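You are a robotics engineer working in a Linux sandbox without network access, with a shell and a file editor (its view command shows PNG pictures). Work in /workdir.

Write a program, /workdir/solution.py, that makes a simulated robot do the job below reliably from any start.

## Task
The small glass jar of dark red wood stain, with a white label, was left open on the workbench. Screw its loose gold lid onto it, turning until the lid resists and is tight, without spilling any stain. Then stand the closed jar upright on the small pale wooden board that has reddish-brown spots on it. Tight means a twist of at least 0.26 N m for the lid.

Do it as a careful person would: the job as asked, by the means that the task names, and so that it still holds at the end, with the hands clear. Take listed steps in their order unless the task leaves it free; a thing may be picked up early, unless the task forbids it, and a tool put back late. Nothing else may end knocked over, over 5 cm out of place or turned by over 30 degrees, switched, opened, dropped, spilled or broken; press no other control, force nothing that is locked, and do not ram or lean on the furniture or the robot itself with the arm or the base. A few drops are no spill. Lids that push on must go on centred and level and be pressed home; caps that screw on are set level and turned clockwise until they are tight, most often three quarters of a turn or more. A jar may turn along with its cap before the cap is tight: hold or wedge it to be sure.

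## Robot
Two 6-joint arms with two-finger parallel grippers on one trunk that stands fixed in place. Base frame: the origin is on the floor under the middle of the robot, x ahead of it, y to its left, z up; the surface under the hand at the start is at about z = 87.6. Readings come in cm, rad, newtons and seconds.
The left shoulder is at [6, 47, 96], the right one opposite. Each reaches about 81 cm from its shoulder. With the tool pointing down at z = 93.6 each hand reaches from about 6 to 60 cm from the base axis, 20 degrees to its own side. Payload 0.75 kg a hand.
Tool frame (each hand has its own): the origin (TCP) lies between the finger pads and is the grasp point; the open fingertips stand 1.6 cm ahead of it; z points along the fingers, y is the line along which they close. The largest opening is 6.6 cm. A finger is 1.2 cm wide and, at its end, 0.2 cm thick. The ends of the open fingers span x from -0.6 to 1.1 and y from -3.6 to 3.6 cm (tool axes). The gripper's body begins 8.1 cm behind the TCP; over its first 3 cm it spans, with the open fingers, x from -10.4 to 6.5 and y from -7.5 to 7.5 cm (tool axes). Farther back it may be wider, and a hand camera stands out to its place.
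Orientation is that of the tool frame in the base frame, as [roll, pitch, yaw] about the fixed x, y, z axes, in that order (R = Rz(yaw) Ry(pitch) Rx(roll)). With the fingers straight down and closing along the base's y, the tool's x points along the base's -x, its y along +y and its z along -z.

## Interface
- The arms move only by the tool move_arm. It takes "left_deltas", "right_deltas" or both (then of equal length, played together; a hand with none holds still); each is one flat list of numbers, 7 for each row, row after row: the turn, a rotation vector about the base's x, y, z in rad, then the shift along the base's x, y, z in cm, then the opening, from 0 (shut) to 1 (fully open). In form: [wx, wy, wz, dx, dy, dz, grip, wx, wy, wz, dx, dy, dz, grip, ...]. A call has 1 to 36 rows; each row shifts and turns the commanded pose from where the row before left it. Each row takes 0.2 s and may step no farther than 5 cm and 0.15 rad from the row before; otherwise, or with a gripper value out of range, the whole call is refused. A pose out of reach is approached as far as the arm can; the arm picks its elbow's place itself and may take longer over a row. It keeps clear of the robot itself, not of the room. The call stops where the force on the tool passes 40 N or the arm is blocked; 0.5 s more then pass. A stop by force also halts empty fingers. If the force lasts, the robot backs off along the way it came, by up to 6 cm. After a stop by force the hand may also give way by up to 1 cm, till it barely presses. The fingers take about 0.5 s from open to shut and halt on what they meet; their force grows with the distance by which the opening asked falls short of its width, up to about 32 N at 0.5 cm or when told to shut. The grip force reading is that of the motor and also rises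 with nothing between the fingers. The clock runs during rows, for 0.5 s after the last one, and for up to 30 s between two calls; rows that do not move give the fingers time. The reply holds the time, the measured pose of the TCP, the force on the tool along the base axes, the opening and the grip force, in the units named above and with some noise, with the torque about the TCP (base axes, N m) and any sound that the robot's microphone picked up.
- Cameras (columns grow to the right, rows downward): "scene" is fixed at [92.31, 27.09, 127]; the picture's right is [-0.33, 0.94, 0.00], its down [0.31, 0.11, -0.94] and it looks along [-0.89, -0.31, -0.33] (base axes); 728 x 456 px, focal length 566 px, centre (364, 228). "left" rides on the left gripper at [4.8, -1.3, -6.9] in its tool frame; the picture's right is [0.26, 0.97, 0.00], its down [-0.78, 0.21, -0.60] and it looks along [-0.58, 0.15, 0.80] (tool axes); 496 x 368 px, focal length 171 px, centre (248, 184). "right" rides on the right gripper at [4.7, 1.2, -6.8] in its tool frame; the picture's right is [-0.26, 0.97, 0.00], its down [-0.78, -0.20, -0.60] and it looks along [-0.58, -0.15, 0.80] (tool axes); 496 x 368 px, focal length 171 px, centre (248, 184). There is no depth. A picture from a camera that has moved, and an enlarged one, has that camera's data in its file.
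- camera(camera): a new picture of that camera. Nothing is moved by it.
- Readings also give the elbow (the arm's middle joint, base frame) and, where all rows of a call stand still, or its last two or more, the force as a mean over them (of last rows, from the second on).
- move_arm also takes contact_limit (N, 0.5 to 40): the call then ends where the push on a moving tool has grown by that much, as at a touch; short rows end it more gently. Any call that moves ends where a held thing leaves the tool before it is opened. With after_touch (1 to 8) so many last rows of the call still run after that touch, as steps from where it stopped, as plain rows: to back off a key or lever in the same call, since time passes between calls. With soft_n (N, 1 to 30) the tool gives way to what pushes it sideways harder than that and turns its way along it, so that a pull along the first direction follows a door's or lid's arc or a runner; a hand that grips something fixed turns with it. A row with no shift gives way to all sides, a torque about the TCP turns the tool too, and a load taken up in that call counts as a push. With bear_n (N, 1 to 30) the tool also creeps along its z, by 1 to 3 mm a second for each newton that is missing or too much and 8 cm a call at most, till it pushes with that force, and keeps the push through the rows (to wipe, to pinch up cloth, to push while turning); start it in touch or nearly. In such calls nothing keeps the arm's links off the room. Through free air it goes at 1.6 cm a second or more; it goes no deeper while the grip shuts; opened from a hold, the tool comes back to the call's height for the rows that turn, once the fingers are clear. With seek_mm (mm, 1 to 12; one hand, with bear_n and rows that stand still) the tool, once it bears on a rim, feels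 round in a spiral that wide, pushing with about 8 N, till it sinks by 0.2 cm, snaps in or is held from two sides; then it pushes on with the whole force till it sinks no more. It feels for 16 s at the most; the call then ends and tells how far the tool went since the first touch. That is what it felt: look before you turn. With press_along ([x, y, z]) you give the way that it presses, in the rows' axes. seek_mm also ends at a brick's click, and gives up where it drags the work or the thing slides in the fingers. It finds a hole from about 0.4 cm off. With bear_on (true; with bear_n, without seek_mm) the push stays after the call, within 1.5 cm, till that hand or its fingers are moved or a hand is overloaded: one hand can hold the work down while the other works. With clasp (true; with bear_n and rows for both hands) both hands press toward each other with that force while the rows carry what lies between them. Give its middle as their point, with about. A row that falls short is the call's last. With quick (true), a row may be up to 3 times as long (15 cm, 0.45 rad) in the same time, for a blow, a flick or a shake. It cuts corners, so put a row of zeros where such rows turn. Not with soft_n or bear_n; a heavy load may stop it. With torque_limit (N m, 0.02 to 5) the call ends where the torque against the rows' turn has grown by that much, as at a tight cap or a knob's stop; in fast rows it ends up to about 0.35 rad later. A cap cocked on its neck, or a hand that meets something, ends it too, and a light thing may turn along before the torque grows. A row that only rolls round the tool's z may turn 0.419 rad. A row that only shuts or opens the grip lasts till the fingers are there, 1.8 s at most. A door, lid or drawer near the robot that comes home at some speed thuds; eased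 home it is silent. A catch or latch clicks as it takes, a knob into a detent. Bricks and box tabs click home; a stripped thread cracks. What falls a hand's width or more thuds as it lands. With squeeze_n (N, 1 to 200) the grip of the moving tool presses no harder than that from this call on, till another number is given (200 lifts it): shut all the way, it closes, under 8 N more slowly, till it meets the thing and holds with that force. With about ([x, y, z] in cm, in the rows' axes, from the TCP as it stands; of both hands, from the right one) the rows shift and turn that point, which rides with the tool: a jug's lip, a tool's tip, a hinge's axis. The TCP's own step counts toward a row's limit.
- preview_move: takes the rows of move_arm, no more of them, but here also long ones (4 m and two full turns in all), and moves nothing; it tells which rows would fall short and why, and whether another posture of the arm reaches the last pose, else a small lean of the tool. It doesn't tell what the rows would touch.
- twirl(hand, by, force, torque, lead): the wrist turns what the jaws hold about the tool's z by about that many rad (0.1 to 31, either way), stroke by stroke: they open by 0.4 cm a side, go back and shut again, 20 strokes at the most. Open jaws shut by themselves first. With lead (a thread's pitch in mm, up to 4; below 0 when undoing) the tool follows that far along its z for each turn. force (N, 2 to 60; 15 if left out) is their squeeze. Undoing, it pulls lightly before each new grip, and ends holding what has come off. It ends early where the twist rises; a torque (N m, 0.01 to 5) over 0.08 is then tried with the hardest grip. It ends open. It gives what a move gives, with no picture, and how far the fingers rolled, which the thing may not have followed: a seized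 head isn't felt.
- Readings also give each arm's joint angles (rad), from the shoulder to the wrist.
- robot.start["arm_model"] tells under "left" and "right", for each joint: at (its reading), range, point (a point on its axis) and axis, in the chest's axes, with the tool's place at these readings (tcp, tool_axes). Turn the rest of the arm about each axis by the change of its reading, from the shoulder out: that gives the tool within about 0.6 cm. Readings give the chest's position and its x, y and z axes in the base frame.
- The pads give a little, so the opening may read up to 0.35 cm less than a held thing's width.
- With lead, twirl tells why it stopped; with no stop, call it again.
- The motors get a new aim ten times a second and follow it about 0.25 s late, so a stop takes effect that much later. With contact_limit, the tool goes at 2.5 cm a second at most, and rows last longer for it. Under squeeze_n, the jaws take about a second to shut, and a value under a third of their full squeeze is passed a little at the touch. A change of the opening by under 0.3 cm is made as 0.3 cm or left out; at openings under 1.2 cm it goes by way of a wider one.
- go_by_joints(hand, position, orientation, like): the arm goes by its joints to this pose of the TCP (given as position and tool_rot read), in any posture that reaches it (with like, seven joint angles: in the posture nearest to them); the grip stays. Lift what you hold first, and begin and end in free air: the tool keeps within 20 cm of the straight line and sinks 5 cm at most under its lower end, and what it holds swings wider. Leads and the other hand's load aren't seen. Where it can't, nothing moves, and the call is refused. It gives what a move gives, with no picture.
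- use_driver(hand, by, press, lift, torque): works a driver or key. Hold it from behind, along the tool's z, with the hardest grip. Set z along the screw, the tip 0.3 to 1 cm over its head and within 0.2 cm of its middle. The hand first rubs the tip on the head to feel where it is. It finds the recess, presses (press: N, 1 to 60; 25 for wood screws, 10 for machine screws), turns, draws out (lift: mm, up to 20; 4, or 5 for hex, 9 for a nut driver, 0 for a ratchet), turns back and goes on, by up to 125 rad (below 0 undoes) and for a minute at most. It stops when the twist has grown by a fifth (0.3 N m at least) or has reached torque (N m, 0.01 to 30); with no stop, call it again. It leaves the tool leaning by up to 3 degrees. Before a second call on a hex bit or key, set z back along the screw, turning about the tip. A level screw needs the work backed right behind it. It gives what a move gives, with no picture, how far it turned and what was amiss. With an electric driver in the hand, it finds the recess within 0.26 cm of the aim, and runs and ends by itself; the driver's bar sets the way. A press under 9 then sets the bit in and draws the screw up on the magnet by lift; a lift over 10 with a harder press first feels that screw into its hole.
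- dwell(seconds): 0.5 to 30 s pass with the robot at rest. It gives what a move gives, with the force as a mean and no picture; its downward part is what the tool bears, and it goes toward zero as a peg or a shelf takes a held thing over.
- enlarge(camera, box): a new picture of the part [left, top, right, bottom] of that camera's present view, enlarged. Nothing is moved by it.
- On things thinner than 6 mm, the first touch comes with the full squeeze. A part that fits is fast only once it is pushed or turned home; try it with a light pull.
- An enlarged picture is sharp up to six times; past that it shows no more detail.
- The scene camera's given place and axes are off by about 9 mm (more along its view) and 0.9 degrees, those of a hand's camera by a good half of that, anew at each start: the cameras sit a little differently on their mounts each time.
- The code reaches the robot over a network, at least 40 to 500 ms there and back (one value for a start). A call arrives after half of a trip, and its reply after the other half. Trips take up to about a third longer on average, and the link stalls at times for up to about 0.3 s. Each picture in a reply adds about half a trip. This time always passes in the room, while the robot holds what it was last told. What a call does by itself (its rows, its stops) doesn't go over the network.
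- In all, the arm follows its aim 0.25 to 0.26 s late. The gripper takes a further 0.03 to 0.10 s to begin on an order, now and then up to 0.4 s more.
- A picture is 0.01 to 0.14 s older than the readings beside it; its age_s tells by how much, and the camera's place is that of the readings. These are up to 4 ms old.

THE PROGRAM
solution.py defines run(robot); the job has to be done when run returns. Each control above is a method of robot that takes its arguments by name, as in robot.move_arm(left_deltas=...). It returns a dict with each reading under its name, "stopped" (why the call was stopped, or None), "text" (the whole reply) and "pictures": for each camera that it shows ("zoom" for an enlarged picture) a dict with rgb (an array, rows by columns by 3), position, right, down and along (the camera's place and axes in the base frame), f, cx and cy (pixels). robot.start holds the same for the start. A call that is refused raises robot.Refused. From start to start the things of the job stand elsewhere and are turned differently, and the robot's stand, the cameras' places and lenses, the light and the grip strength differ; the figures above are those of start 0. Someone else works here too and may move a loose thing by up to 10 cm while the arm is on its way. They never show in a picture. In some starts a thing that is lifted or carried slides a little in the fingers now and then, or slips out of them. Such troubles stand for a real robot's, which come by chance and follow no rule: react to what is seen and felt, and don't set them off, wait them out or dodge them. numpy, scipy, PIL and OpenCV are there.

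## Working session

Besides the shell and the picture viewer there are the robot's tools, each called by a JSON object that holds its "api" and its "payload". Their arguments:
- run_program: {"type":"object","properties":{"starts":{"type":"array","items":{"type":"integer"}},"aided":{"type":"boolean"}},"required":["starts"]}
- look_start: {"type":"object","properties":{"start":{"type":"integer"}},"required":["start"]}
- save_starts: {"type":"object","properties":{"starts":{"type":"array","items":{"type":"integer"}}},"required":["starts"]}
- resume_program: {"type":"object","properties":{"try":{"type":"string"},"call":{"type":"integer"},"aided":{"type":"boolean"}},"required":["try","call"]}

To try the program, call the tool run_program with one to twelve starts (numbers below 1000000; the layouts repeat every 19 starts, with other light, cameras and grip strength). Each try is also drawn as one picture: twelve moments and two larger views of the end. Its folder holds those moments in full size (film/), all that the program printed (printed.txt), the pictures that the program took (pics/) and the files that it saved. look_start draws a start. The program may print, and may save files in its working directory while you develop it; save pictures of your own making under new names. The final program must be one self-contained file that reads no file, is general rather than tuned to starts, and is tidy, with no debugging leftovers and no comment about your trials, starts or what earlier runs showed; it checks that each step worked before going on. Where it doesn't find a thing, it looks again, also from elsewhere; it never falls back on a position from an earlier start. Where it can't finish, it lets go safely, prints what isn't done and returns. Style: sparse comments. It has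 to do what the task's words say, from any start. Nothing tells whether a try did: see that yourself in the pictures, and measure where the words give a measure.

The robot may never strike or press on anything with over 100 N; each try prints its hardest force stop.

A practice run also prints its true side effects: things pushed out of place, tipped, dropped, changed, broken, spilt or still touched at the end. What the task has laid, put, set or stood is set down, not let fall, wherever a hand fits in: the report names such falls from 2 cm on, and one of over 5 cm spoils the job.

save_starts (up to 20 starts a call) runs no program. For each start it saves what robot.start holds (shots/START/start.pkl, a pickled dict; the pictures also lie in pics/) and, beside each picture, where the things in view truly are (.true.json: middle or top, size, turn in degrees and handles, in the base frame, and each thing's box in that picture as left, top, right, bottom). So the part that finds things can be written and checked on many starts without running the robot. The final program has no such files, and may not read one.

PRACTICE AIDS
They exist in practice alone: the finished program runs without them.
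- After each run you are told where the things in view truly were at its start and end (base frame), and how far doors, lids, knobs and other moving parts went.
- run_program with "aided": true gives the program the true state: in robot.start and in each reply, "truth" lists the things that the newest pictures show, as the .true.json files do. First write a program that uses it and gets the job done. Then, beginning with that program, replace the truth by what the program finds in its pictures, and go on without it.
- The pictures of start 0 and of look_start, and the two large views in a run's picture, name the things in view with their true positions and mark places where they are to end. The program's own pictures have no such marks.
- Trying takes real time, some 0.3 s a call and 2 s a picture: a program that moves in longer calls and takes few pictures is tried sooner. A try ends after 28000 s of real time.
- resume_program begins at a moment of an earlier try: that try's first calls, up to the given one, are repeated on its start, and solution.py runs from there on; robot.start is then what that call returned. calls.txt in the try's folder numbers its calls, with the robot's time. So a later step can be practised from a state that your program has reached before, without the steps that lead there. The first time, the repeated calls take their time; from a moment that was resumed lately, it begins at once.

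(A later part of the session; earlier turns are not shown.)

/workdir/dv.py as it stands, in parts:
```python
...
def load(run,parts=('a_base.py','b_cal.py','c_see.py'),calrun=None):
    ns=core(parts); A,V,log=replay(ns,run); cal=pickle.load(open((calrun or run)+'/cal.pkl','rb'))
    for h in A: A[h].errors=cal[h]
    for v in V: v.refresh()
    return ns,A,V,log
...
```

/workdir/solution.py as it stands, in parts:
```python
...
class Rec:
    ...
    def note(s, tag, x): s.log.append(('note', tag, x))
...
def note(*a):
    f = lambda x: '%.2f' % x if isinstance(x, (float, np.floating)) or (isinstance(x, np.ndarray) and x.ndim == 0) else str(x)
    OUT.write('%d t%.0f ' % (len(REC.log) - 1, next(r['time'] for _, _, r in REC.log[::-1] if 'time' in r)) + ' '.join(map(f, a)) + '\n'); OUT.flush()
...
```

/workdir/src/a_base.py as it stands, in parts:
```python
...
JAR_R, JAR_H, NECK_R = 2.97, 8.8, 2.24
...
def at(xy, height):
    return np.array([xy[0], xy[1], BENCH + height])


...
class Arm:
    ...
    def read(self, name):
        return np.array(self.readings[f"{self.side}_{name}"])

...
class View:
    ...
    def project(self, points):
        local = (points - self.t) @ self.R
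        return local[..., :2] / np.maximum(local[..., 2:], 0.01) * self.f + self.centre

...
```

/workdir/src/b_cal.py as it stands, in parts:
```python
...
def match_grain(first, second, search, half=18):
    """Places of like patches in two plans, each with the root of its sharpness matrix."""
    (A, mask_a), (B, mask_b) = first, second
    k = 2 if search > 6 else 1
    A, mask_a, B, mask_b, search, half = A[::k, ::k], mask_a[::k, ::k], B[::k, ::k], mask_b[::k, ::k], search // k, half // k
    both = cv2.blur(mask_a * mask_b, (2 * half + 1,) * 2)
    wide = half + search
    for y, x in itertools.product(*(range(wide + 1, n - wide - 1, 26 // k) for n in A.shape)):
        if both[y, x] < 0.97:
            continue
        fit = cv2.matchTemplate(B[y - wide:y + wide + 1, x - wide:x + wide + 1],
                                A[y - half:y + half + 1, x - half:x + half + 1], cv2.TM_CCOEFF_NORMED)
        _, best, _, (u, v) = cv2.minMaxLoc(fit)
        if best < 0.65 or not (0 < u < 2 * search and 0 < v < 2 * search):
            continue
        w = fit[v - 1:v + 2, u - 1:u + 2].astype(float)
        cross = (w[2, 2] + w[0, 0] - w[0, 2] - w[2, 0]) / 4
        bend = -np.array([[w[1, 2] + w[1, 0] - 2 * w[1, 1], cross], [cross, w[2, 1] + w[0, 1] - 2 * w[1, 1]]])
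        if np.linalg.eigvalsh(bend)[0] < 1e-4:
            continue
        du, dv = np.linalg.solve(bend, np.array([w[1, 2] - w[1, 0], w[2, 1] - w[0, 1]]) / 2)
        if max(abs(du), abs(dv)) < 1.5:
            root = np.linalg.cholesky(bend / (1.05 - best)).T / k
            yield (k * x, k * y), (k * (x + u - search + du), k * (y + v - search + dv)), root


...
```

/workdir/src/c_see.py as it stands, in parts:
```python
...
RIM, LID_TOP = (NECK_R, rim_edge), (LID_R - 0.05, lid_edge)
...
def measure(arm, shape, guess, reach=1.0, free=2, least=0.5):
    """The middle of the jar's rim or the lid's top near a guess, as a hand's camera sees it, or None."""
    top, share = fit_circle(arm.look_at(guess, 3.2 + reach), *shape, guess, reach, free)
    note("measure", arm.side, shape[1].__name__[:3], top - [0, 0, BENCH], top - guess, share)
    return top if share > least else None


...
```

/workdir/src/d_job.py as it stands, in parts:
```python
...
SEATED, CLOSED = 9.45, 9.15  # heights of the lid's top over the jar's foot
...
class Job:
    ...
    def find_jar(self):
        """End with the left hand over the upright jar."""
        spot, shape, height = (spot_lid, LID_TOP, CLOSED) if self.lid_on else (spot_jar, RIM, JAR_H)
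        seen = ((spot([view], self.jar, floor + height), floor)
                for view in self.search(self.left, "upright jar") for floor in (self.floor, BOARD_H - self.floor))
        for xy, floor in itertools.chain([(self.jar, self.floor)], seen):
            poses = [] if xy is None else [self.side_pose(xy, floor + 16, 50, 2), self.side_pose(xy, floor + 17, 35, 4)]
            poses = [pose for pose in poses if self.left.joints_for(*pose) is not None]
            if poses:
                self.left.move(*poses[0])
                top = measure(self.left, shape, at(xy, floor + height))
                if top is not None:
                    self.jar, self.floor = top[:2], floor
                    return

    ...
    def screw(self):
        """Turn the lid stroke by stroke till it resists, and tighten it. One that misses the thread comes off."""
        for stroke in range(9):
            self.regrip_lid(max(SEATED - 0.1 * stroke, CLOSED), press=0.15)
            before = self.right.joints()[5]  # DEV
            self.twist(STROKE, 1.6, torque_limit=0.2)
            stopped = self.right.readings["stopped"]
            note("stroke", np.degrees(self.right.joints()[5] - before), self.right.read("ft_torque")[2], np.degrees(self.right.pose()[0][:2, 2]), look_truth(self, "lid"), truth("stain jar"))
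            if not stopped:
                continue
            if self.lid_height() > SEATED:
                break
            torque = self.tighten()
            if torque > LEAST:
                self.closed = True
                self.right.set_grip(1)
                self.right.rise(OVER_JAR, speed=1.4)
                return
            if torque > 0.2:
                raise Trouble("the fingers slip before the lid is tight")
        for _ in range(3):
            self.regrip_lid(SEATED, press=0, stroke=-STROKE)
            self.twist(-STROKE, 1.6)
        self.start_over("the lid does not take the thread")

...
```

```bash
cd /workdir && cat > t_m5.py <<'EOF'
from dv import *
import cv2
ims=[]
a=np.radians(np.arange(0,360,6))
for run,i,g,sh in(('018_start1013',124,[46.15,24.62,11.15],'LID_TOP'),('017_start3',140,[33.78,-2.14,9.15],'LID_TOP'),('018_start1014',44,[37.26,-5.25,8.8],'RIM')):
    ns,A,V,log=load('runs/'+run)
    v=[v for v in V if v.i==i][0]; im=np.ascontiguousarray(np.clip(v.rgb*1.3,0,255).astype(np.uint8))
    g=ns['at'](g,g[2]); c,s=ns['fit_circle'](v,*ns[sh],g,1.0,2); print(c,s,ns['fit_circle'](v,*ns[sh],g,1.0,3),v.tool[0]@(v.mount[1]-v.arm.mount[1]))
    for q,col in((g,(0,255,255)),(c,(0,255,0))):
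        for p in v.project(q+ns[sh][0]*np.c_[np.cos(a),np.sin(a),0*a]): cv2.circle(im,tuple(p.round().astype(int)),1,col,-1)
    ims.append(cv2.resize(im,(600,445)))
cv2.imwrite('pics/m5.png',np.hstack(ims)[...,::-1])
EOF
OMP_NUM_THREADS=1 python3 t_m5.py; sed -n 10,32p runs/018_start1014/out.txt | cut -c1-150
```

```text
[46.33 24.56 98.75] 0.575 (array([46.11, 24.49, 99.06]), np.float64(0.9666666666666667)) [ 0.06 -0.    0.04]
[33.75 -2.54 96.75] 0.5 (array([33.8 , -2.57, 96.68]), np.float64(0.5)) [ 0.   -0.01 -0.  ]
[37.24 -4.15 96.4 ] 0.3 (array([35.77, -3.8 , 98.44]), np.float64(0.425)) [ 0.05 -0.04 -0.06]
31 t63 spot_board [42.4 22. ] 145 1.03
34 t70    go left [-0.1   0.12 -1.03] [ 1.18  0.74 -0.03] [  1 -24   5 -17  -4  12]
35 t72    go left [ 0.01 -0.04 -0.15] [-0.11 -0.09  0.18] [  1 -29   6 -10  -7   2]
36 t72 carry [40.02 -0.96] 1.30 5.40 5.86 
37 t74 stopped left stopped in row 6 (left hand): the held thing left the tool; the commanded pose is now the measured one
37 t74 carry [35.8 -7. ] 1.30 7.70 4.59 
39 t77 lowered 0.80 [-0.01 -0.08  1.11] 
42 t83 again the jar slipped in the hand
44 t84 measure left rim [37.24 -4.15  8.8 ] [-0.02  1.1   0.  ] 0.30
45 t84 spot_jar [38.  -4.6] 0.83
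47 t86 measure left rim [38.24 -4.59  8.8 ] [0.24 0.01 0.  ] 0.94
48 t88    go left [ 0.04  0.23 -0.23] [ 0.17  0.32 -0.23] [ 1  4 17  4 -4 -1]
49 t88 measure left rim [38.71 -4.74  8.8 ] [ 0.47 -0.15  0.  ] 0.57
50 t90    go left [-0.23  0.37  0.14] [ 0.35  0.22 -0.21] [ 0 20 -1 -3 -2  8]
51 t91    go left [ 0.1   0.   -0.11] [ 0.05 -0.06  0.11] [ 0 16  1  0 -2  5]
52 t93    go left [ 0.05 -0.07  0.18] [-0.34 -0.25  0.22] [ 0 15  5  5 -7 -2]
53 t94 clasp 5.35 5.97 23.20 
55 t97 spot_board [42.4 22. ] 145 1.05
58 t105    go left [-0.18  0.03 -1.2 ] [ 1.16  0.91 -0.43] [ 0  1  0 -7  3  9]
59 t106    go left [ 0.05  0.01 -0.05] [ 0.05 -0.17  0.26] [ 0 -2  2 -5 -3  7]
60 t106 carry [38.28 -4.51] 1.30 5.35 5.97 
61 t108    go left [-0.07  0.11  1.  ] [-1.17  0.01 -0.13] [ 1  4 -7 -2  3 -2]
62 t109    go left [-0.04 -0.01  0.59] [-0.52 -0.23 -0.22] [  1  15 -10   3   7  -5]
```

View /workdir/pics/m5.png

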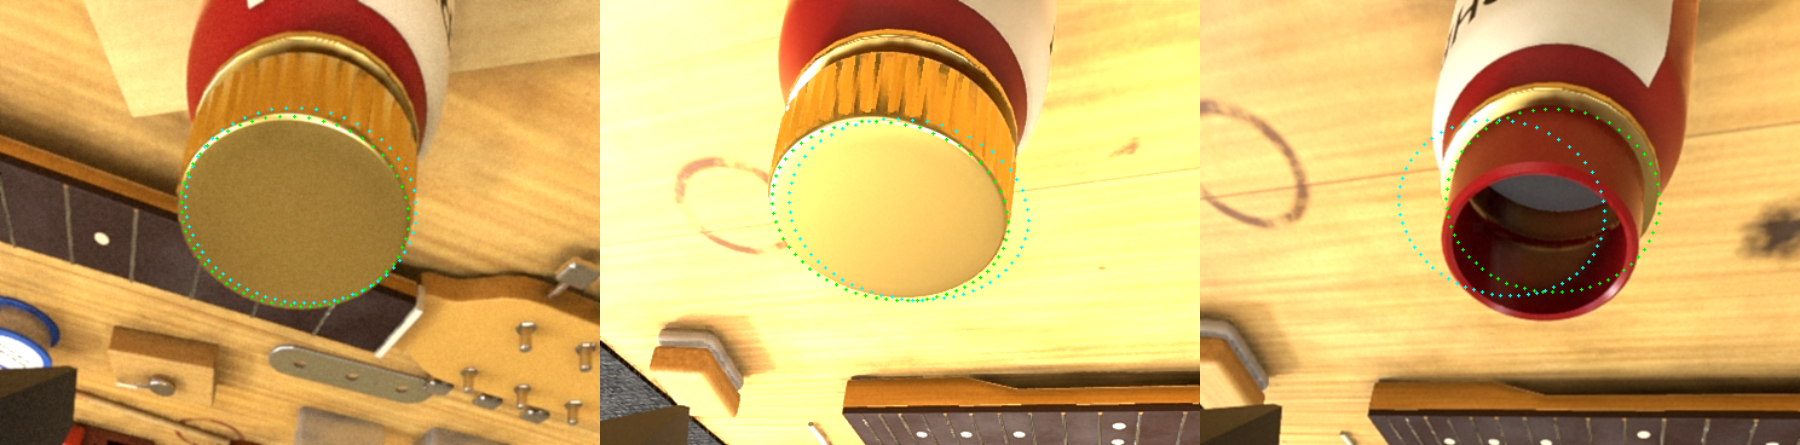

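```bash
cd /workdir && python3 - <<'EOF'
p='src/d_job.py'; s=open(p).read()
s=s.replace('''        spot, shape, height = (spot_lid, LID_TOP, CLOSED) if self.lid_on else (spot_jar, RIM, JAR_H)
''','''        spot, shape, height, least = (spot_lid, LID_TOP, CLOSED, 0.45) if self.lid_on else (spot_jar, RIM, JAR_H, 0.6)
''')
s=s.replace("top = measure(self.left, shape, at(xy, floor + height))","top = measure(self.left, shape, at(xy, floor + height), least=least)")
s=s.replace('''            stopped = self.right.readings["stopped"]
''','')
s=s.replace('''            if not stopped:
''','''            if not self.right.readings["stopped"]:
''')
open(p,'w').write(s)
EOF
cat > final.py <<'EOF'
import ast, builtins, re
parts=[]
for name in('a_base.py','b_cal.py','c_see.py','d_job.py'):
    lines=[l for l in open('/workdir/src/'+name).read().splitlines() if not l.lstrip().startswith('note(') and not l.endswith('# DEV')]
    parts.append('\n'.join(lines).strip('\n'))
text='\n\n\n'.join(parts)+'\n'
tree=ast.parse(text)
names=[n for n in ast.walk(tree) if isinstance(n,ast.Name)]
loaded={n.id for n in names if isinstance(n.ctx,ast.Load)}|{n.attr for n in ast.walk(tree) if isinstance(n,ast.Attribute) and isinstance(n.ctx,ast.Load)}
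stored={n.id for n in names if isinstance(n.ctx,ast.Store)}|{n.name for n in ast.walk(tree) if isinstance(n,(ast.FunctionDef,ast.ClassDef,ast.ExceptHandler)) and n.name}|{n.arg for n in ast.walk(tree) if isinstance(n,ast.arg)}|{a.asname or a.name for n in ast.walk(tree) if isinstance(n,(ast.Import,ast.ImportFrom)) for a in n.names}
attrs={n.attr for n in ast.walk(tree) if isinstance(n,ast.Attribute) and isinstance(n.ctx,ast.Store)}
print('unused',(stored|attrs)-loaded); print('undefined',{n.id for n in names}-stored-set(dir(builtins)))
for f in ast.walk(tree):
    if isinstance(f,ast.FunctionDef):
        N=[n for n in ast.walk(f) if isinstance(n,ast.Name)]
        u=({n.id for n in N if isinstance(n.ctx,ast.Store)}|{a.arg for a in f.args.args})-{n.id for n in N if isinstance(n.ctx,ast.Load)}-{'_','self'}
        if u: print('unused in',f.name,u)
print('long',[(i+1,len(l)) for i,l in enumerate(text.splitlines()) if len(l)>120]); print(len(text.splitlines()),'lines')
open('/workdir/solution.py','w').write(text)
EOF
python3 final.py; grep -n "#" solution.py; grep -n -E "note|open\(|pickle|truth|print" solution.py; ls runs/019_start1017
```

```text
unused {'_', '__init__', 'run'}
undefined set()
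long [(283, 123), (294, 125)]
1025 lines
23:SAG = np.array([0.0, -0.019, -0.004, 0.0, 0.0, 0.0])  # how far the joints' commands lead them against gravity
80:        self.errors = np.zeros(15)  # joint offsets, base shift, camera turn, camera shift
82:        self.aim = self.joints() + SAG  # the joint angles last commanded
137:            for arm in (self, self.other):  # a stop resets the commanded poses of both arms
560:               (32, -14, 23, -10, 90)]  # x, y, height, yaw, dip
565:JAR_IN_HAND = np.array([0.3, 0.0, 0.8])  # tool axes
567:CARRY_DIP, HOLD_DIP = 27, 14  # the flatter hand leaves room above the jar for the other
568:SEATED, CLOSED = 9.45, 9.15  # heights of the lid's top over the jar's foot
571:TIGHT, FIRM, LEAST = 0.43, 0.35, 0.31  # N m as read, which includes about 0.04 of friction in the wrist
588:        self.floor = 0.0  # the height of what the jar stands on
592:    # Finding things
667:    # The jar in the left hand
800:    # The lid in the right hand
955:    # The job
1020:        print(f"Not done: {undone} ({trouble}).")
1025:            print(f"Not done: taking a hand away ({trouble}).")
cal.pkl
calls.txt
film
film.png
log.pkl
out.txt
pics
printed.txt
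solution.py
```

```bash
cd /workdir && grep -l "lid lost" runs/*/out.txt; grep -h "stopped right" runs/*/out.txt | cut -d: -f2 | cut -c1-40 | sort | uniq -c; grep -h "stopped left" runs/*/out.txt | cut -d: -f2 | cut -c1-40 | sort | uniq -c;  grep -h " again " runs/*/out.txt | cut -d' ' -f4- | sort | uniq -c; ls runs | wc -l; sed -n '283p;294p' solution.py
```

```text
runs/017_start18/out.txt
      3  it sank and bears again, or is held fro
     49  the torque grew by the amount asked; th
     14  the held thing left the tool; the comma
     19 the jar slipped in the hand
      1 the jar slipped out of the hand
      1 the lid does not go onto the neck
      1 the lid does not take the thread
      1 the lid is not in the hand
      1 the lid lay too far off to be gripped from above
66
        fine, coarse = (cv2.GaussianBlur(level, (0, 0), s) / (cv2.GaussianBlur(mask, (0, 0), s) + 1e-4) for s in (1.5, 10))
    A, mask_a, B, mask_b, search, half = A[::k, ::k], mask_a[::k, ::k], B[::k, ::k], mask_b[::k, ::k], search // k, half // k
```

```bash
cd /workdir && python3 - <<'EOF'
p='src/b_cal.py'; s=open(p).read()
s=s.replace('''        fine, coarse = (cv2.GaussianBlur(level, (0, 0), s) / (cv2.GaussianBlur(mask, (0, 0), s) + 1e-4) for s in (1.5, 10))
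''','''        fine, coarse = (cv2.GaussianBlur(level, (0, 0), blur) / (cv2.GaussianBlur(mask, (0, 0), blur) + 1e-4)
                        for blur in (1.5, 10))
''')
s=s.replace('''    (A, mask_a), (B, mask_b) = first, second
    k = 2 if search > 6 else 1
    A, mask_a, B, mask_b, search, half = A[::k, ::k], mask_a[::k, ::k], B[::k, ::k], mask_b[::k, ::k], search // k, half // k
''','''    k = 2 if search > 6 else 1
    A, mask_a, B, mask_b = (image[::k, ::k] for image in (*first, *second))
    search, half = search // k, half // k
''')
open(p,'w').write(s)
EOF
python3 final.py; cp solution.py old/final_v1.py
```

```text
unused {'run', '_', '__init__'}
undefined set()
long []
1026 lines
```

{"api": "run_program", "payload": {"starts": [20001,20002,20003,20004,20005,20006,20007,20008,20009,20010]}}

```text
start 20001: the program ran to its end; ended at 307 s after 180 calls; force stops 0; side effects: none; picture: runs/020_start20001/film.png
truly, at the start (base frame, cm): stain jar middle [46.3, 2.3, 92.0], turned 7.0 degrees; maple blank middle [44.7, 31.5, 88.6], turned -32.0 degrees; lid middle [39.0, -10.0, 88.3], turned -90.0 degrees; felt rubbing block middle [57.0, -16.0, 89.1], turned -10.0 degrees; guitar neck middle [63.0, 24.3, 89.1], turned 90.0 degrees
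truly, at the end (base frame, cm): stain jar middle [44.9, 31.1, 94.0], turned 32.0 degrees; maple blank middle [44.7, 31.5, 88.6], turned -32.0 degrees; lid middle [44.9, 31.1, 98.0], turned 45.0 degrees; felt rubbing block middle [57.0, -16.0, 89.1], turned -10.0 degrees
truly, parts that move: capo jaw turns from 10 (shut) to -8 (open) degrees: -0 at the start, -0 to -0 on the way, -0 at the end; sixth tuning key turns from 0 (shut) to 360 (open) degrees: -0 at the start, -0 to -0 on the way, -0 at the end; fifth tuning key turns from 0 (shut) to 360 (open) degrees: -0 at the start, -0 to -0 on the way, -0 at the end; heat dial turns from -120 (shut) to 120 (open) degrees: -120 at the start, -120 to -120 on the way, -120 at the end; soldering station switch turns from -14 (shut) to 14 (open) degrees: -14 at the start, -14 to -14 on the way, -14 at the end; fourth tuning key turns from 0 (shut) to 360 (open) degrees: -0 at the start, -0 to -0 on the way, -0 at the end; first tuning key turns from 0 (shut) to 360 (open) degrees: 0 at the start, 0 to 0 on the way, 0 at the end; second tuning key turns from 0 (shut) to 360 (open) degrees: 0 at the start, 0 to 0 on the way, 0 at the end

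start 20002: the program ran to its end; ended at 284 s after 155 calls; force stops 0; side effects: none; picture: runs/020_start20002/film.png
truly, at the start (base frame, cm): stain jar middle [48.9, -3.7, 92.0], turned -115.0 degrees; maple blank middle [35.8, 19.1, 88.6], turned -174.0 degrees; lid middle [39.0, -20.0, 88.3], turned -90.0 degrees; felt rubbing block middle [57.0, -26.0, 89.1], turned -10.0 degrees; guitar neck middle [63.0, 14.3, 89.1], turned 90.0 degrees
truly, at the end (base frame, cm): stain jar middle [35.6, 19.2, 94.0], turned -109.0 degrees; maple blank middle [35.8, 19.1, 88.6], turned -174.0 degrees; lid middle [35.6, 19.2, 98.0], turned 108.0 degrees; felt rubbing block middle [57.0, -26.0, 89.1], turned -10.0 degrees; sixth tuning key middle [57.7, 34.8, 88.6], turned to -0.0 degrees (shut 0.0, open 360.0); fifth tuning key middle [57.7, 38.4, 88.6], turned to -0.0 degrees (shut 0.0, open 360.0); fourth tuning key middle [57.7, 42.0, 88.6], turned to -0.0 degrees (shut 0.0, open 360.0)
truly, parts that move: sixth tuning key turns from 0 (shut) to 360 (open) degrees: -0 at the start, -0 to -0 on the way, -0 at the end; fifth tuning key turns from 0 (shut) to 360 (open) degrees: -0 at the start, -0 to -0 on the way, -0 at the end; heat dial turns from -120 (shut) to 120 (open) degrees: -120 at the start, -120 to -120 on the way, -120 at the end; soldering station switch turns from -14 (shut) to 14 (open) degrees: -14 at the start, -14 to -14 on the way, -14 at the end; glue pot switch turns from -14 (shut) to 14 (open) degrees: -14 at the start, -14 to -14 on the way, -14 at the end; first tuning key turns from 0 (shut) to 360 (open) degrees: 0 at the start, 0 to 0 on the way, 0 at the end; capo jaw turns from 10 (shut) to -8 (open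) degrees: -0 at the start, -0 to -0 on the way, -0 at the end; fourth tuning key turns from 0 (shut) to 360 (open) degrees: -0 at the start, -0 to -0 on the way, -0 at the end

start 20003: the program ran to its end; ended at 283 s after 143 calls; force stops 0; side effects: none; picture: runs/020_start20003/film.png
truly, at the start (base frame, cm): stain jar middle [33.1, -2.4, 92.0], turned -15.0 degrees; maple blank middle [48.5, 22.0, 88.6], turned -92.0 degrees; lid middle [39.0, -20.0, 88.3], turned -90.0 degrees; felt rubbing block middle [57.0, -26.0, 89.1], turned -10.0 degrees; guitar neck middle [63.0, 14.3, 89.1], turned 90.0 degrees
truly, at the end (base frame, cm): stain jar middle [48.4, 21.8, 94.0], turned 14.0 degrees; maple blank middle [48.5, 22.0, 88.6], turned -92.0 degrees; lid middle [48.4, 21.8, 98.0], turned 14.0 degrees; felt rubbing block middle [57.0, -26.0, 89.1], turned -10.0 degrees; sixth tuning key middle [57.7, 34.8, 88.6], turned to -0.0 degrees (shut 0.0, open 360.0); fifth tuning key middle [57.7, 38.4, 88.6], turned to -0.0 degrees (shut 0.0, open 360.0); fourth tuning key middle [57.7, 42.0, 88.6], turned to -0.0 degrees (shut 0.0, open 360.0)
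truly, parts that move: first tuning key turns from 0 (shut) to 360 (open) degrees: 0 at the start, 0 to 0 on the way, 0 at the end; sixth tuning key turns from 0 (shut) to 360 (open) degrees: -0 at the start, -0 to -0 on the way, -0 at the end; fifth tuning key turns from 0 (shut) to 360 (open) degrees: -0 at the start, -0 to -0 on the way, -0 at the end; fourth tuning key turns from 0 (shut) to 360 (open) degrees: -0 at the start, -0 to -0 on the way, -0 at the end; capo jaw turns from 10 (shut) to -8 (open) degrees: -0 at the start, -0 to -0 on the way, -0 at the end; second tuning key turns from 0 (shut) to 360 (open) degrees: 0 at the start, 0 to 0 on the way, 0 at the end; third tuning key turns from 0 (shut) to 360 (open) degrees: 0 at the start, 0 to 0 on the way, 0 at the end

start 20004: the program ran to its end; ended at 238 s after 138 calls; force stops 0; side effects: none; picture: runs/020_start20004/film.png
truly, at the start (base frame, cm): stain jar middle [40.1, -2.4, 92.0], turned 41.0 degrees; maple blank middle [42.7, 22.5, 88.6], turned 122.0 degrees; lid middle [34.0, -15.0, 88.3], turned -90.0 degrees; felt rubbing block middle [52.0, -21.0, 89.1], turned -10.0 degrees; guitar neck middle [58.0, 19.3, 89.1], turned 90.0 degrees
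truly, at the end (base frame, cm): stain jar middle [43.0, 22.2, 94.0], turned 63.0 degrees; maple blank middle [42.7, 22.5, 88.6], turned 122.0 degrees; lid middle [43.0, 22.2, 98.0], turned 139.0 degrees; felt rubbing block middle [52.0, -21.0, 89.1], turned -10.0 degrees; sixth tuning key middle [52.7, 39.8, 88.6], turned to -0.0 degrees (shut 0.0, open 360.0); fifth tuning key middle [52.7, 43.4, 88.6], turned to -0.0 degrees (shut 0.0, open 360.0); fourth tuning key middle [52.7, 47.0, 88.6], turned to -0.0 degrees (shut 0.0, open 360.0); truss rod wrench middle [61.3, -39.6, 88.5], turned 177.0 degrees; guitar neck middle [58.0, 19.3, 89.1], turned 90.0 degrees
truly, parts that move: sixth tuning key turns from 0 (shut) to 360 (open) degrees: -0 at the start, -0 to -0 on the way, -0 at the end; fifth tuning key turns from 0 (shut) to 360 (open) degrees: -0 at the start, -0 to -0 on the way, -0 at the end; fourth tuning key turns from 0 (shut) to 360 (open) degrees: -0 at the start, -0 to -0 on the way, -0 at the end; first tuning key turns from 0 (shut) to 360 (open) degrees: 0 at the start, 0 to 0 on the way, 0 at the end; second tuning key turns from 0 (shut) to 360 (open) degrees: 0 at the start, 0 to 0 on the way, 0 at the end; third tuning key turns from 0 (shut) to 360 (open) degrees: 0 at the start, 0 to 0 on the way, 0 at the end; heat dial turns from -120 (shut) to 120 (open) degrees: -120 at the start, -120 to -120 on the way, -120 at the end; capo jaw turns from 10 (shut) to -8 (open) degrees: -0 at the start, -0 to -0 on the way, -0 at the end

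start 20005: the program ran to its end; ended at 218 s after 123 calls; force stops 0; side effects: none; picture: runs/020_start20005/film.png
truly, at the start (base frame, cm): stain jar middle [34.8, -6.7, 92.0], turned 56.0 degrees; maple blank middle [32.2, 10.7, 88.6], turned 49.0 degrees; lid middle [39.0, -15.0, 88.3], turned -90.0 degrees; felt rubbing block middle [57.0, -21.0, 89.1], turned -10.0 degrees; guitar neck middle [63.0, 19.3, 89.1], turned 90.0 degrees
truly, at the end (base frame, cm): stain jar middle [32.1, 10.5, 94.0], turned 62.0 degrees; maple blank middle [32.2, 10.7, 88.6], turned 50.0 degrees; lid middle [32.1, 10.5, 98.0], turned 94.0 degrees; felt rubbing block middle [57.0, -21.0, 89.1], turned -10.0 degrees; sixth tuning key middle [57.7, 39.8, 88.6], turned to -0.0 degrees (shut 0.0, open 360.0)
truly, parts that move: capo jaw turns from 10 (shut) to -8 (open) degrees: -0 at the start, -0 to -0 on the way, -0 at the end; sixth tuning key turns from 0 (shut) to 360 (open) degrees: -0 at the start, -0 to -0 on the way, -0 at the end; fifth tuning key turns from 0 (shut) to 360 (open) degrees: -0 at the start, -0 to -0 on the way, -0 at the end; fourth tuning key turns from 0 (shut) to 360 (open) degrees: -0 at the start, -0 to -0 on the way, -0 at the end

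start 20006: the program ran to its end; ended at 256 s after 136 calls; force stops 0; side effects: none; picture: runs/020_start20006/film.png
truly, at the start (base frame, cm): stain jar middle [43.2, 9.0, 92.0], turned 134.0 degrees; maple blank middle [35.5, 20.5, 88.6], turned 93.0 degrees; lid middle [34.0, -10.0, 88.3], turned -90.0 degrees; felt rubbing block middle [52.0, -16.0, 89.1], turned -10.0 degrees; guitar neck middle [58.0, 24.3, 89.1], turned 90.0 degrees
truly, at the end (base frame, cm): stain jar middle [35.6, 20.4, 94.0], turned 137.0 degrees; maple blank middle [35.5, 20.5, 88.6], turned 93.0 degrees; lid middle [35.6, 20.4, 98.0], turned 69.0 degrees; felt rubbing block middle [52.0, -16.0, 89.1], turned -10.0 degrees; truss rod wrench middle [61.3, -34.6, 88.5], turned 177.0 degrees; sixth tuning key middle [52.7, 44.8, 88.6], turned to -0.0 degrees (shut 0.0, open 360.0); guitar neck middle [58.0, 24.3, 89.1], turned 90.0 degrees; fifth tuning key middle [52.7, 48.4, 88.6], turned to -0.0 degrees (shut 0.0, open 360.0); capo jaw middle [62.5, -38.7, 88.5], turned to -0.0 degrees (shut 10.0, open -8.0); capo middle [62.4, -39.3, 88.5], turned -90.0 degrees; vape pen middle [66.2, -37.0, 93.1], turned -85.0 degrees
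truly, parts that move: capo jaw turns from 10 (shut) to -8 (open) degrees: -0 at the start, -0 to -0 on the way, -0 at the end; sixth tuning key turns from 0 (shut) to 360 (open) degrees: -0 at the start, -0 to -0 on the way, -0 at the end; fifth tuning key turns from 0 (shut) to 360 (open) degrees: -0 at the start, -0 to -0 on the way, -0 at the end; fourth tuning key turns from 0 (shut) to 360 (open) degrees: -0 at the start, -0 to -0 on the way, -0 at the end; first tuning key turns from 0 (shut) to 360 (open) degrees: 0 at the start, 0 to 0 on the way, 0 at the end; second tuning key turns from 0 (shut) to 360 (open) degrees: 0 at the start, 0 to 0 on the way, 0 at the end

start 20007: the program ran to its end; ended at 281 s after 142 calls; force stops 0; side effects: none; picture: runs/020_start20007/film.png
truly, at the start (base frame, cm): stain jar middle [35.5, 5.7, 92.0], turned 47.0 degrees; maple blank middle [36.3, 20.0, 88.6], turned 74.0 degrees; lid middle [39.0, -10.0, 88.3], turned -90.0 degrees; felt rubbing block middle [57.0, -16.0, 89.1], turned -10.0 degrees; guitar neck middle [63.0, 24.3, 89.1], turned 90.0 degrees
truly, at the end (base frame, cm): stain jar middle [36.4, 19.6, 94.0], turned 61.0 degrees; maple blank middle [36.3, 20.0, 88.6], turned 74.0 degrees; lid middle [36.4, 19.6, 98.0], turned 82.0 degrees; felt rubbing block middle [57.0, -16.0, 89.1], turned -10.0 degrees
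truly, parts that move: capo jaw turns from 10 (shut) to -8 (open) degrees: -0 at the start, -0 to -0 on the way, -0 at the end; sixth tuning key turns from 0 (shut) to 360 (open) degrees: -0 at the start, -0 to -0 on the way, -0 at the end; fifth tuning key turns from 0 (shut) to 360 (open) degrees: -0 at the start, -0 to -0 on the way, -0 at the end; fourth tuning key turns from 0 (shut) to 360 (open) degrees: -0 at the start, -0 to -0 on the way, -0 at the end; first tuning key turns from 0 (shut) to 360 (open) degrees: 0 at the start, 0 to 0 on the way, 0 at the end; second tuning key turns from 0 (shut) to 360 (open) degrees: 0 at the start, 0 to 0 on the way, 0 at the end

start 20008: the program ran to its end; ended at 293 s after 169 calls; force stops 0; side effects: none; picture: runs/020_start20008/film.png
truly, at the start (base frame, cm): stain jar middle [35.7, 0.3, 92.0], turned -31.0 degrees; maple blank middle [35.5, 17.0, 88.6], turned 74.0 degrees; lid middle [39.0, -15.0, 88.3], turned -90.0 degrees; felt rubbing block middle [57.0, -21.0, 89.1], turned -10.0 degrees; guitar neck middle [63.0, 19.3, 89.1], turned 90.0 degrees
truly, at the end (base frame, cm): stain jar middle [35.6, 16.5, 94.0], turned -28.0 degrees; maple blank middle [35.5, 17.0, 88.6], turned 74.0 degrees; lid middle [35.6, 16.5, 98.0], turned 92.0 degrees; felt rubbing block middle [57.0, -21.0, 89.1], turned -10.0 degrees; sixth tuning key middle [57.7, 39.8, 88.6], turned to -0.0 degrees (shut 0.0, open 360.0)
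truly, parts that move: capo jaw turns from 10 (shut) to -8 (open) degrees: -0 at the start, -0 to -0 on the way, -0 at the end; sixth tuning key turns from 0 (shut) to 360 (open) degrees: -0 at the start, -0 to -0 on the way, -0 at the end; fifth tuning key turns from 0 (shut) to 360 (open) degrees: -0 at the start, -0 to -0 on the way, -0 at the end; fourth tuning key turns from 0 (shut) to 360 (open) degrees: -0 at the start, -0 to -0 on the way, -0 at the end; first tuning key turns from 0 (shut) to 360 (open) degrees: 0 at the start, 0 to 0 on the way, 0 at the end; second tuning key turns from 0 (shut) to 360 (open) degrees: 0 at the start, 0 to 0 on the way, 0 at the end

start 20009: the program ran to its end; ended at 251 s after 131 calls; force stops 0; side effects: none; picture: runs/020_start20009/film.png
truly, at the start (base frame, cm): stain jar middle [42.0, 3.4, 92.0], turned -127.0 degrees; maple blank middle [27.4, 6.0, 88.6], turned -89.0 degrees; lid middle [34.0, -15.0, 88.3], turned -90.0 degrees; felt rubbing block middle [52.0, -21.0, 89.1], turned -10.0 degrees; guitar neck middle [58.0, 19.3, 89.1], turned 90.0 degrees
truly, at the end (base frame, cm): stain jar middle [27.7, 5.8, 94.0], turned -139.0 degrees; maple blank middle [27.4, 6.0, 88.6], turned -89.0 degrees; lid middle [27.7, 5.8, 98.0], turned 62.0 degrees; felt rubbing block middle [52.0, -21.0, 89.1], turned -10.0 degrees; sixth tuning key middle [52.7, 39.8, 88.6], turned to -0.0 degrees (shut 0.0, open 360.0); fifth tuning key middle [52.7, 43.4, 88.6], turned to -0.0 degrees (shut 0.0, open 360.0); truss rod wrench middle [61.3, -39.6, 88.5], turned 177.0 degrees; fourth tuning key middle [52.7, 47.0, 88.6], turned to -0.0 degrees (shut 0.0, open 360.0); guitar neck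 middle [58.0, 19.3, 89.1], turned 90.0 degrees
truly, parts that move: sixth tuning key turns from 0 (shut) to 360 (open) degrees: -0 at the start, -0 to -0 on the way, -0 at the end; fifth tuning key turns from 0 (shut) to 360 (open) degrees: -0 at the start, -0 to -0 on the way, -0 at the end; heat dial turns from -120 (shut) to 120 (open) degrees: -120 at the start, -120 to -120 on the way, -120 at the end; capo jaw turns from 10 (shut) to -8 (open) degrees: -0 at the start, -0 to -0 on the way, -0 at the end; fourth tuning key turns from 0 (shut) to 360 (open) degrees: -0 at the start, -0 to -0 on the way, -0 at the end

start 20010: the program ran to its end; ended at 249 s after 139 calls; force stops 0; side effects: none; picture: runs/020_start20010/film.png
truly, at the start (base frame, cm): stain jar middle [33.8, -3.8, 92.0], turned 124.0 degrees; maple blank middle [34.9, 23.5, 88.6], turned 152.0 degrees; lid middle [34.0, -15.0, 88.3], turned -90.0 degrees; felt rubbing block middle [52.0, -21.0, 89.1], turned -10.0 degrees; guitar neck middle [58.0, 19.3, 89.1], turned 90.0 degrees
truly, at the end (base frame, cm): stain jar middle [35.0, 23.3, 94.0], turned 148.0 degrees; maple blank middle [34.9, 23.5, 88.6], turned 152.0 degrees; lid middle [35.0, 23.3, 98.0], turned 121.0 degrees; felt rubbing block middle [52.0, -21.0, 89.1], turned -10.0 degrees; sixth tuning key middle [52.7, 39.8, 88.6], turned to -0.0 degrees (shut 0.0, open 360.0); fifth tuning key middle [52.7, 43.4, 88.6], turned to -0.0 degrees (shut 0.0, open 360.0); truss rod wrench middle [61.3, -39.6, 88.5], turned 177.0 degrees; fourth tuning key middle [52.7, 47.0, 88.6], turned to -0.0 degrees (shut 0.0, open 360.0); guitar neck middle [58.0, 19.3, 89.1], turned 90.0 degrees
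truly, parts that move: capo jaw turns from 10 (shut) to -8 (open) degrees: -0 at the start, -0 to -0 on the way, -0 at the end; sixth tuning key turns from 0 (shut) to 360 (open) degrees: -0 at the start, -0 to -0 on the way, -0 at the end; fifth tuning key turns from 0 (shut) to 360 (open) degrees: -0 at the start, -0 to -0 on the way, -0 at the end; first tuning key turns from 0 (shut) to 360 (open) degrees: 0 at the start, 0 to 0 on the way, 0 at the end; fourth tuning key turns from 0 (shut) to 360 (open) degrees: -0 at the start, -0 to -0 on the way, -0 at the end; second tuning key turns from 0 (shut) to 360 (open) degrees: 0 at the start, 0 to 0 on the way, 0 at the end; third tuning key turns from 0 (shut) to 360 (open) degrees: 0 at the start, 0 to 0 on the way, 0 at the end
```

```bash
cd /workdir; for d in runs/020*; do echo "$d: [$(cat $d/printed.txt)]"; done; sed -n '28,50p;88,118p' runs/020_start20002/calls.txt | cut -c1-260
```

```text
runs/020_start20001: []
runs/020_start20002: []
runs/020_start20003: []
runs/020_start20004: []
runs/020_start20005: []
runs/020_start20006: []
runs/020_start20007: []
runs/020_start20008: []
runs/020_start20009: []
runs/020_start20010: []
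28 67.0 s move_arm
29 68.1 s move_arm
30 69.2 s move_arm
31 69.4 s enlarge
32 71.5 s move_arm
33 73.1 s move_arm
34 74.2 s move_arm
35 75.3 s move_arm
36 77.3 s move_arm
37 78.4 s move_arm
38 80.1 s move_arm
39 83.4 s move_arm
40 83.7 s enlarge
41 89.3 s move_arm
42 89.5 s enlarge
43 97.2 s move_arm
44 97.3 s enlarge
45 104.5 s move_arm
46 104.7 s camera
47 106.3 s move_arm
48 107.4 s move_arm
49 107.6 s camera
50 109.8 s move_arm
88 177.2 s move_arm
89 178.7 s move_arm
90 182.0 s move_arm
91 183.1 s move_arm
92 184.9 s move_arm
93 186.2 s move_arm
94 190.5 s move_arm
95 192.3 s move_arm
96 195.6 s move_arm
97 196.9 s move_arm
98 198.0 s move_arm
99 199.1 s move_arm
100 200.8 s move_arm
101 202.0 s move_arm
102 203.2 s move_arm
103 203.4 s enlarge
104 205.3 s move_arm
105 206.5 s move_arm
106 207.6 s move_arm
107 208.7 s move_arm
108 209.9 s move_arm
109 211.0 s move_arm
110 212.1 s move_arm
111 213.9 s move_arm
112 215.0 s move_arm
113 216.1 s move_arm
114 217.2 s move_arm
115 218.4 s move_arm
116 220.1 s move_arm
117 221.8 s move_arm
118 223.2 s move_arm
```

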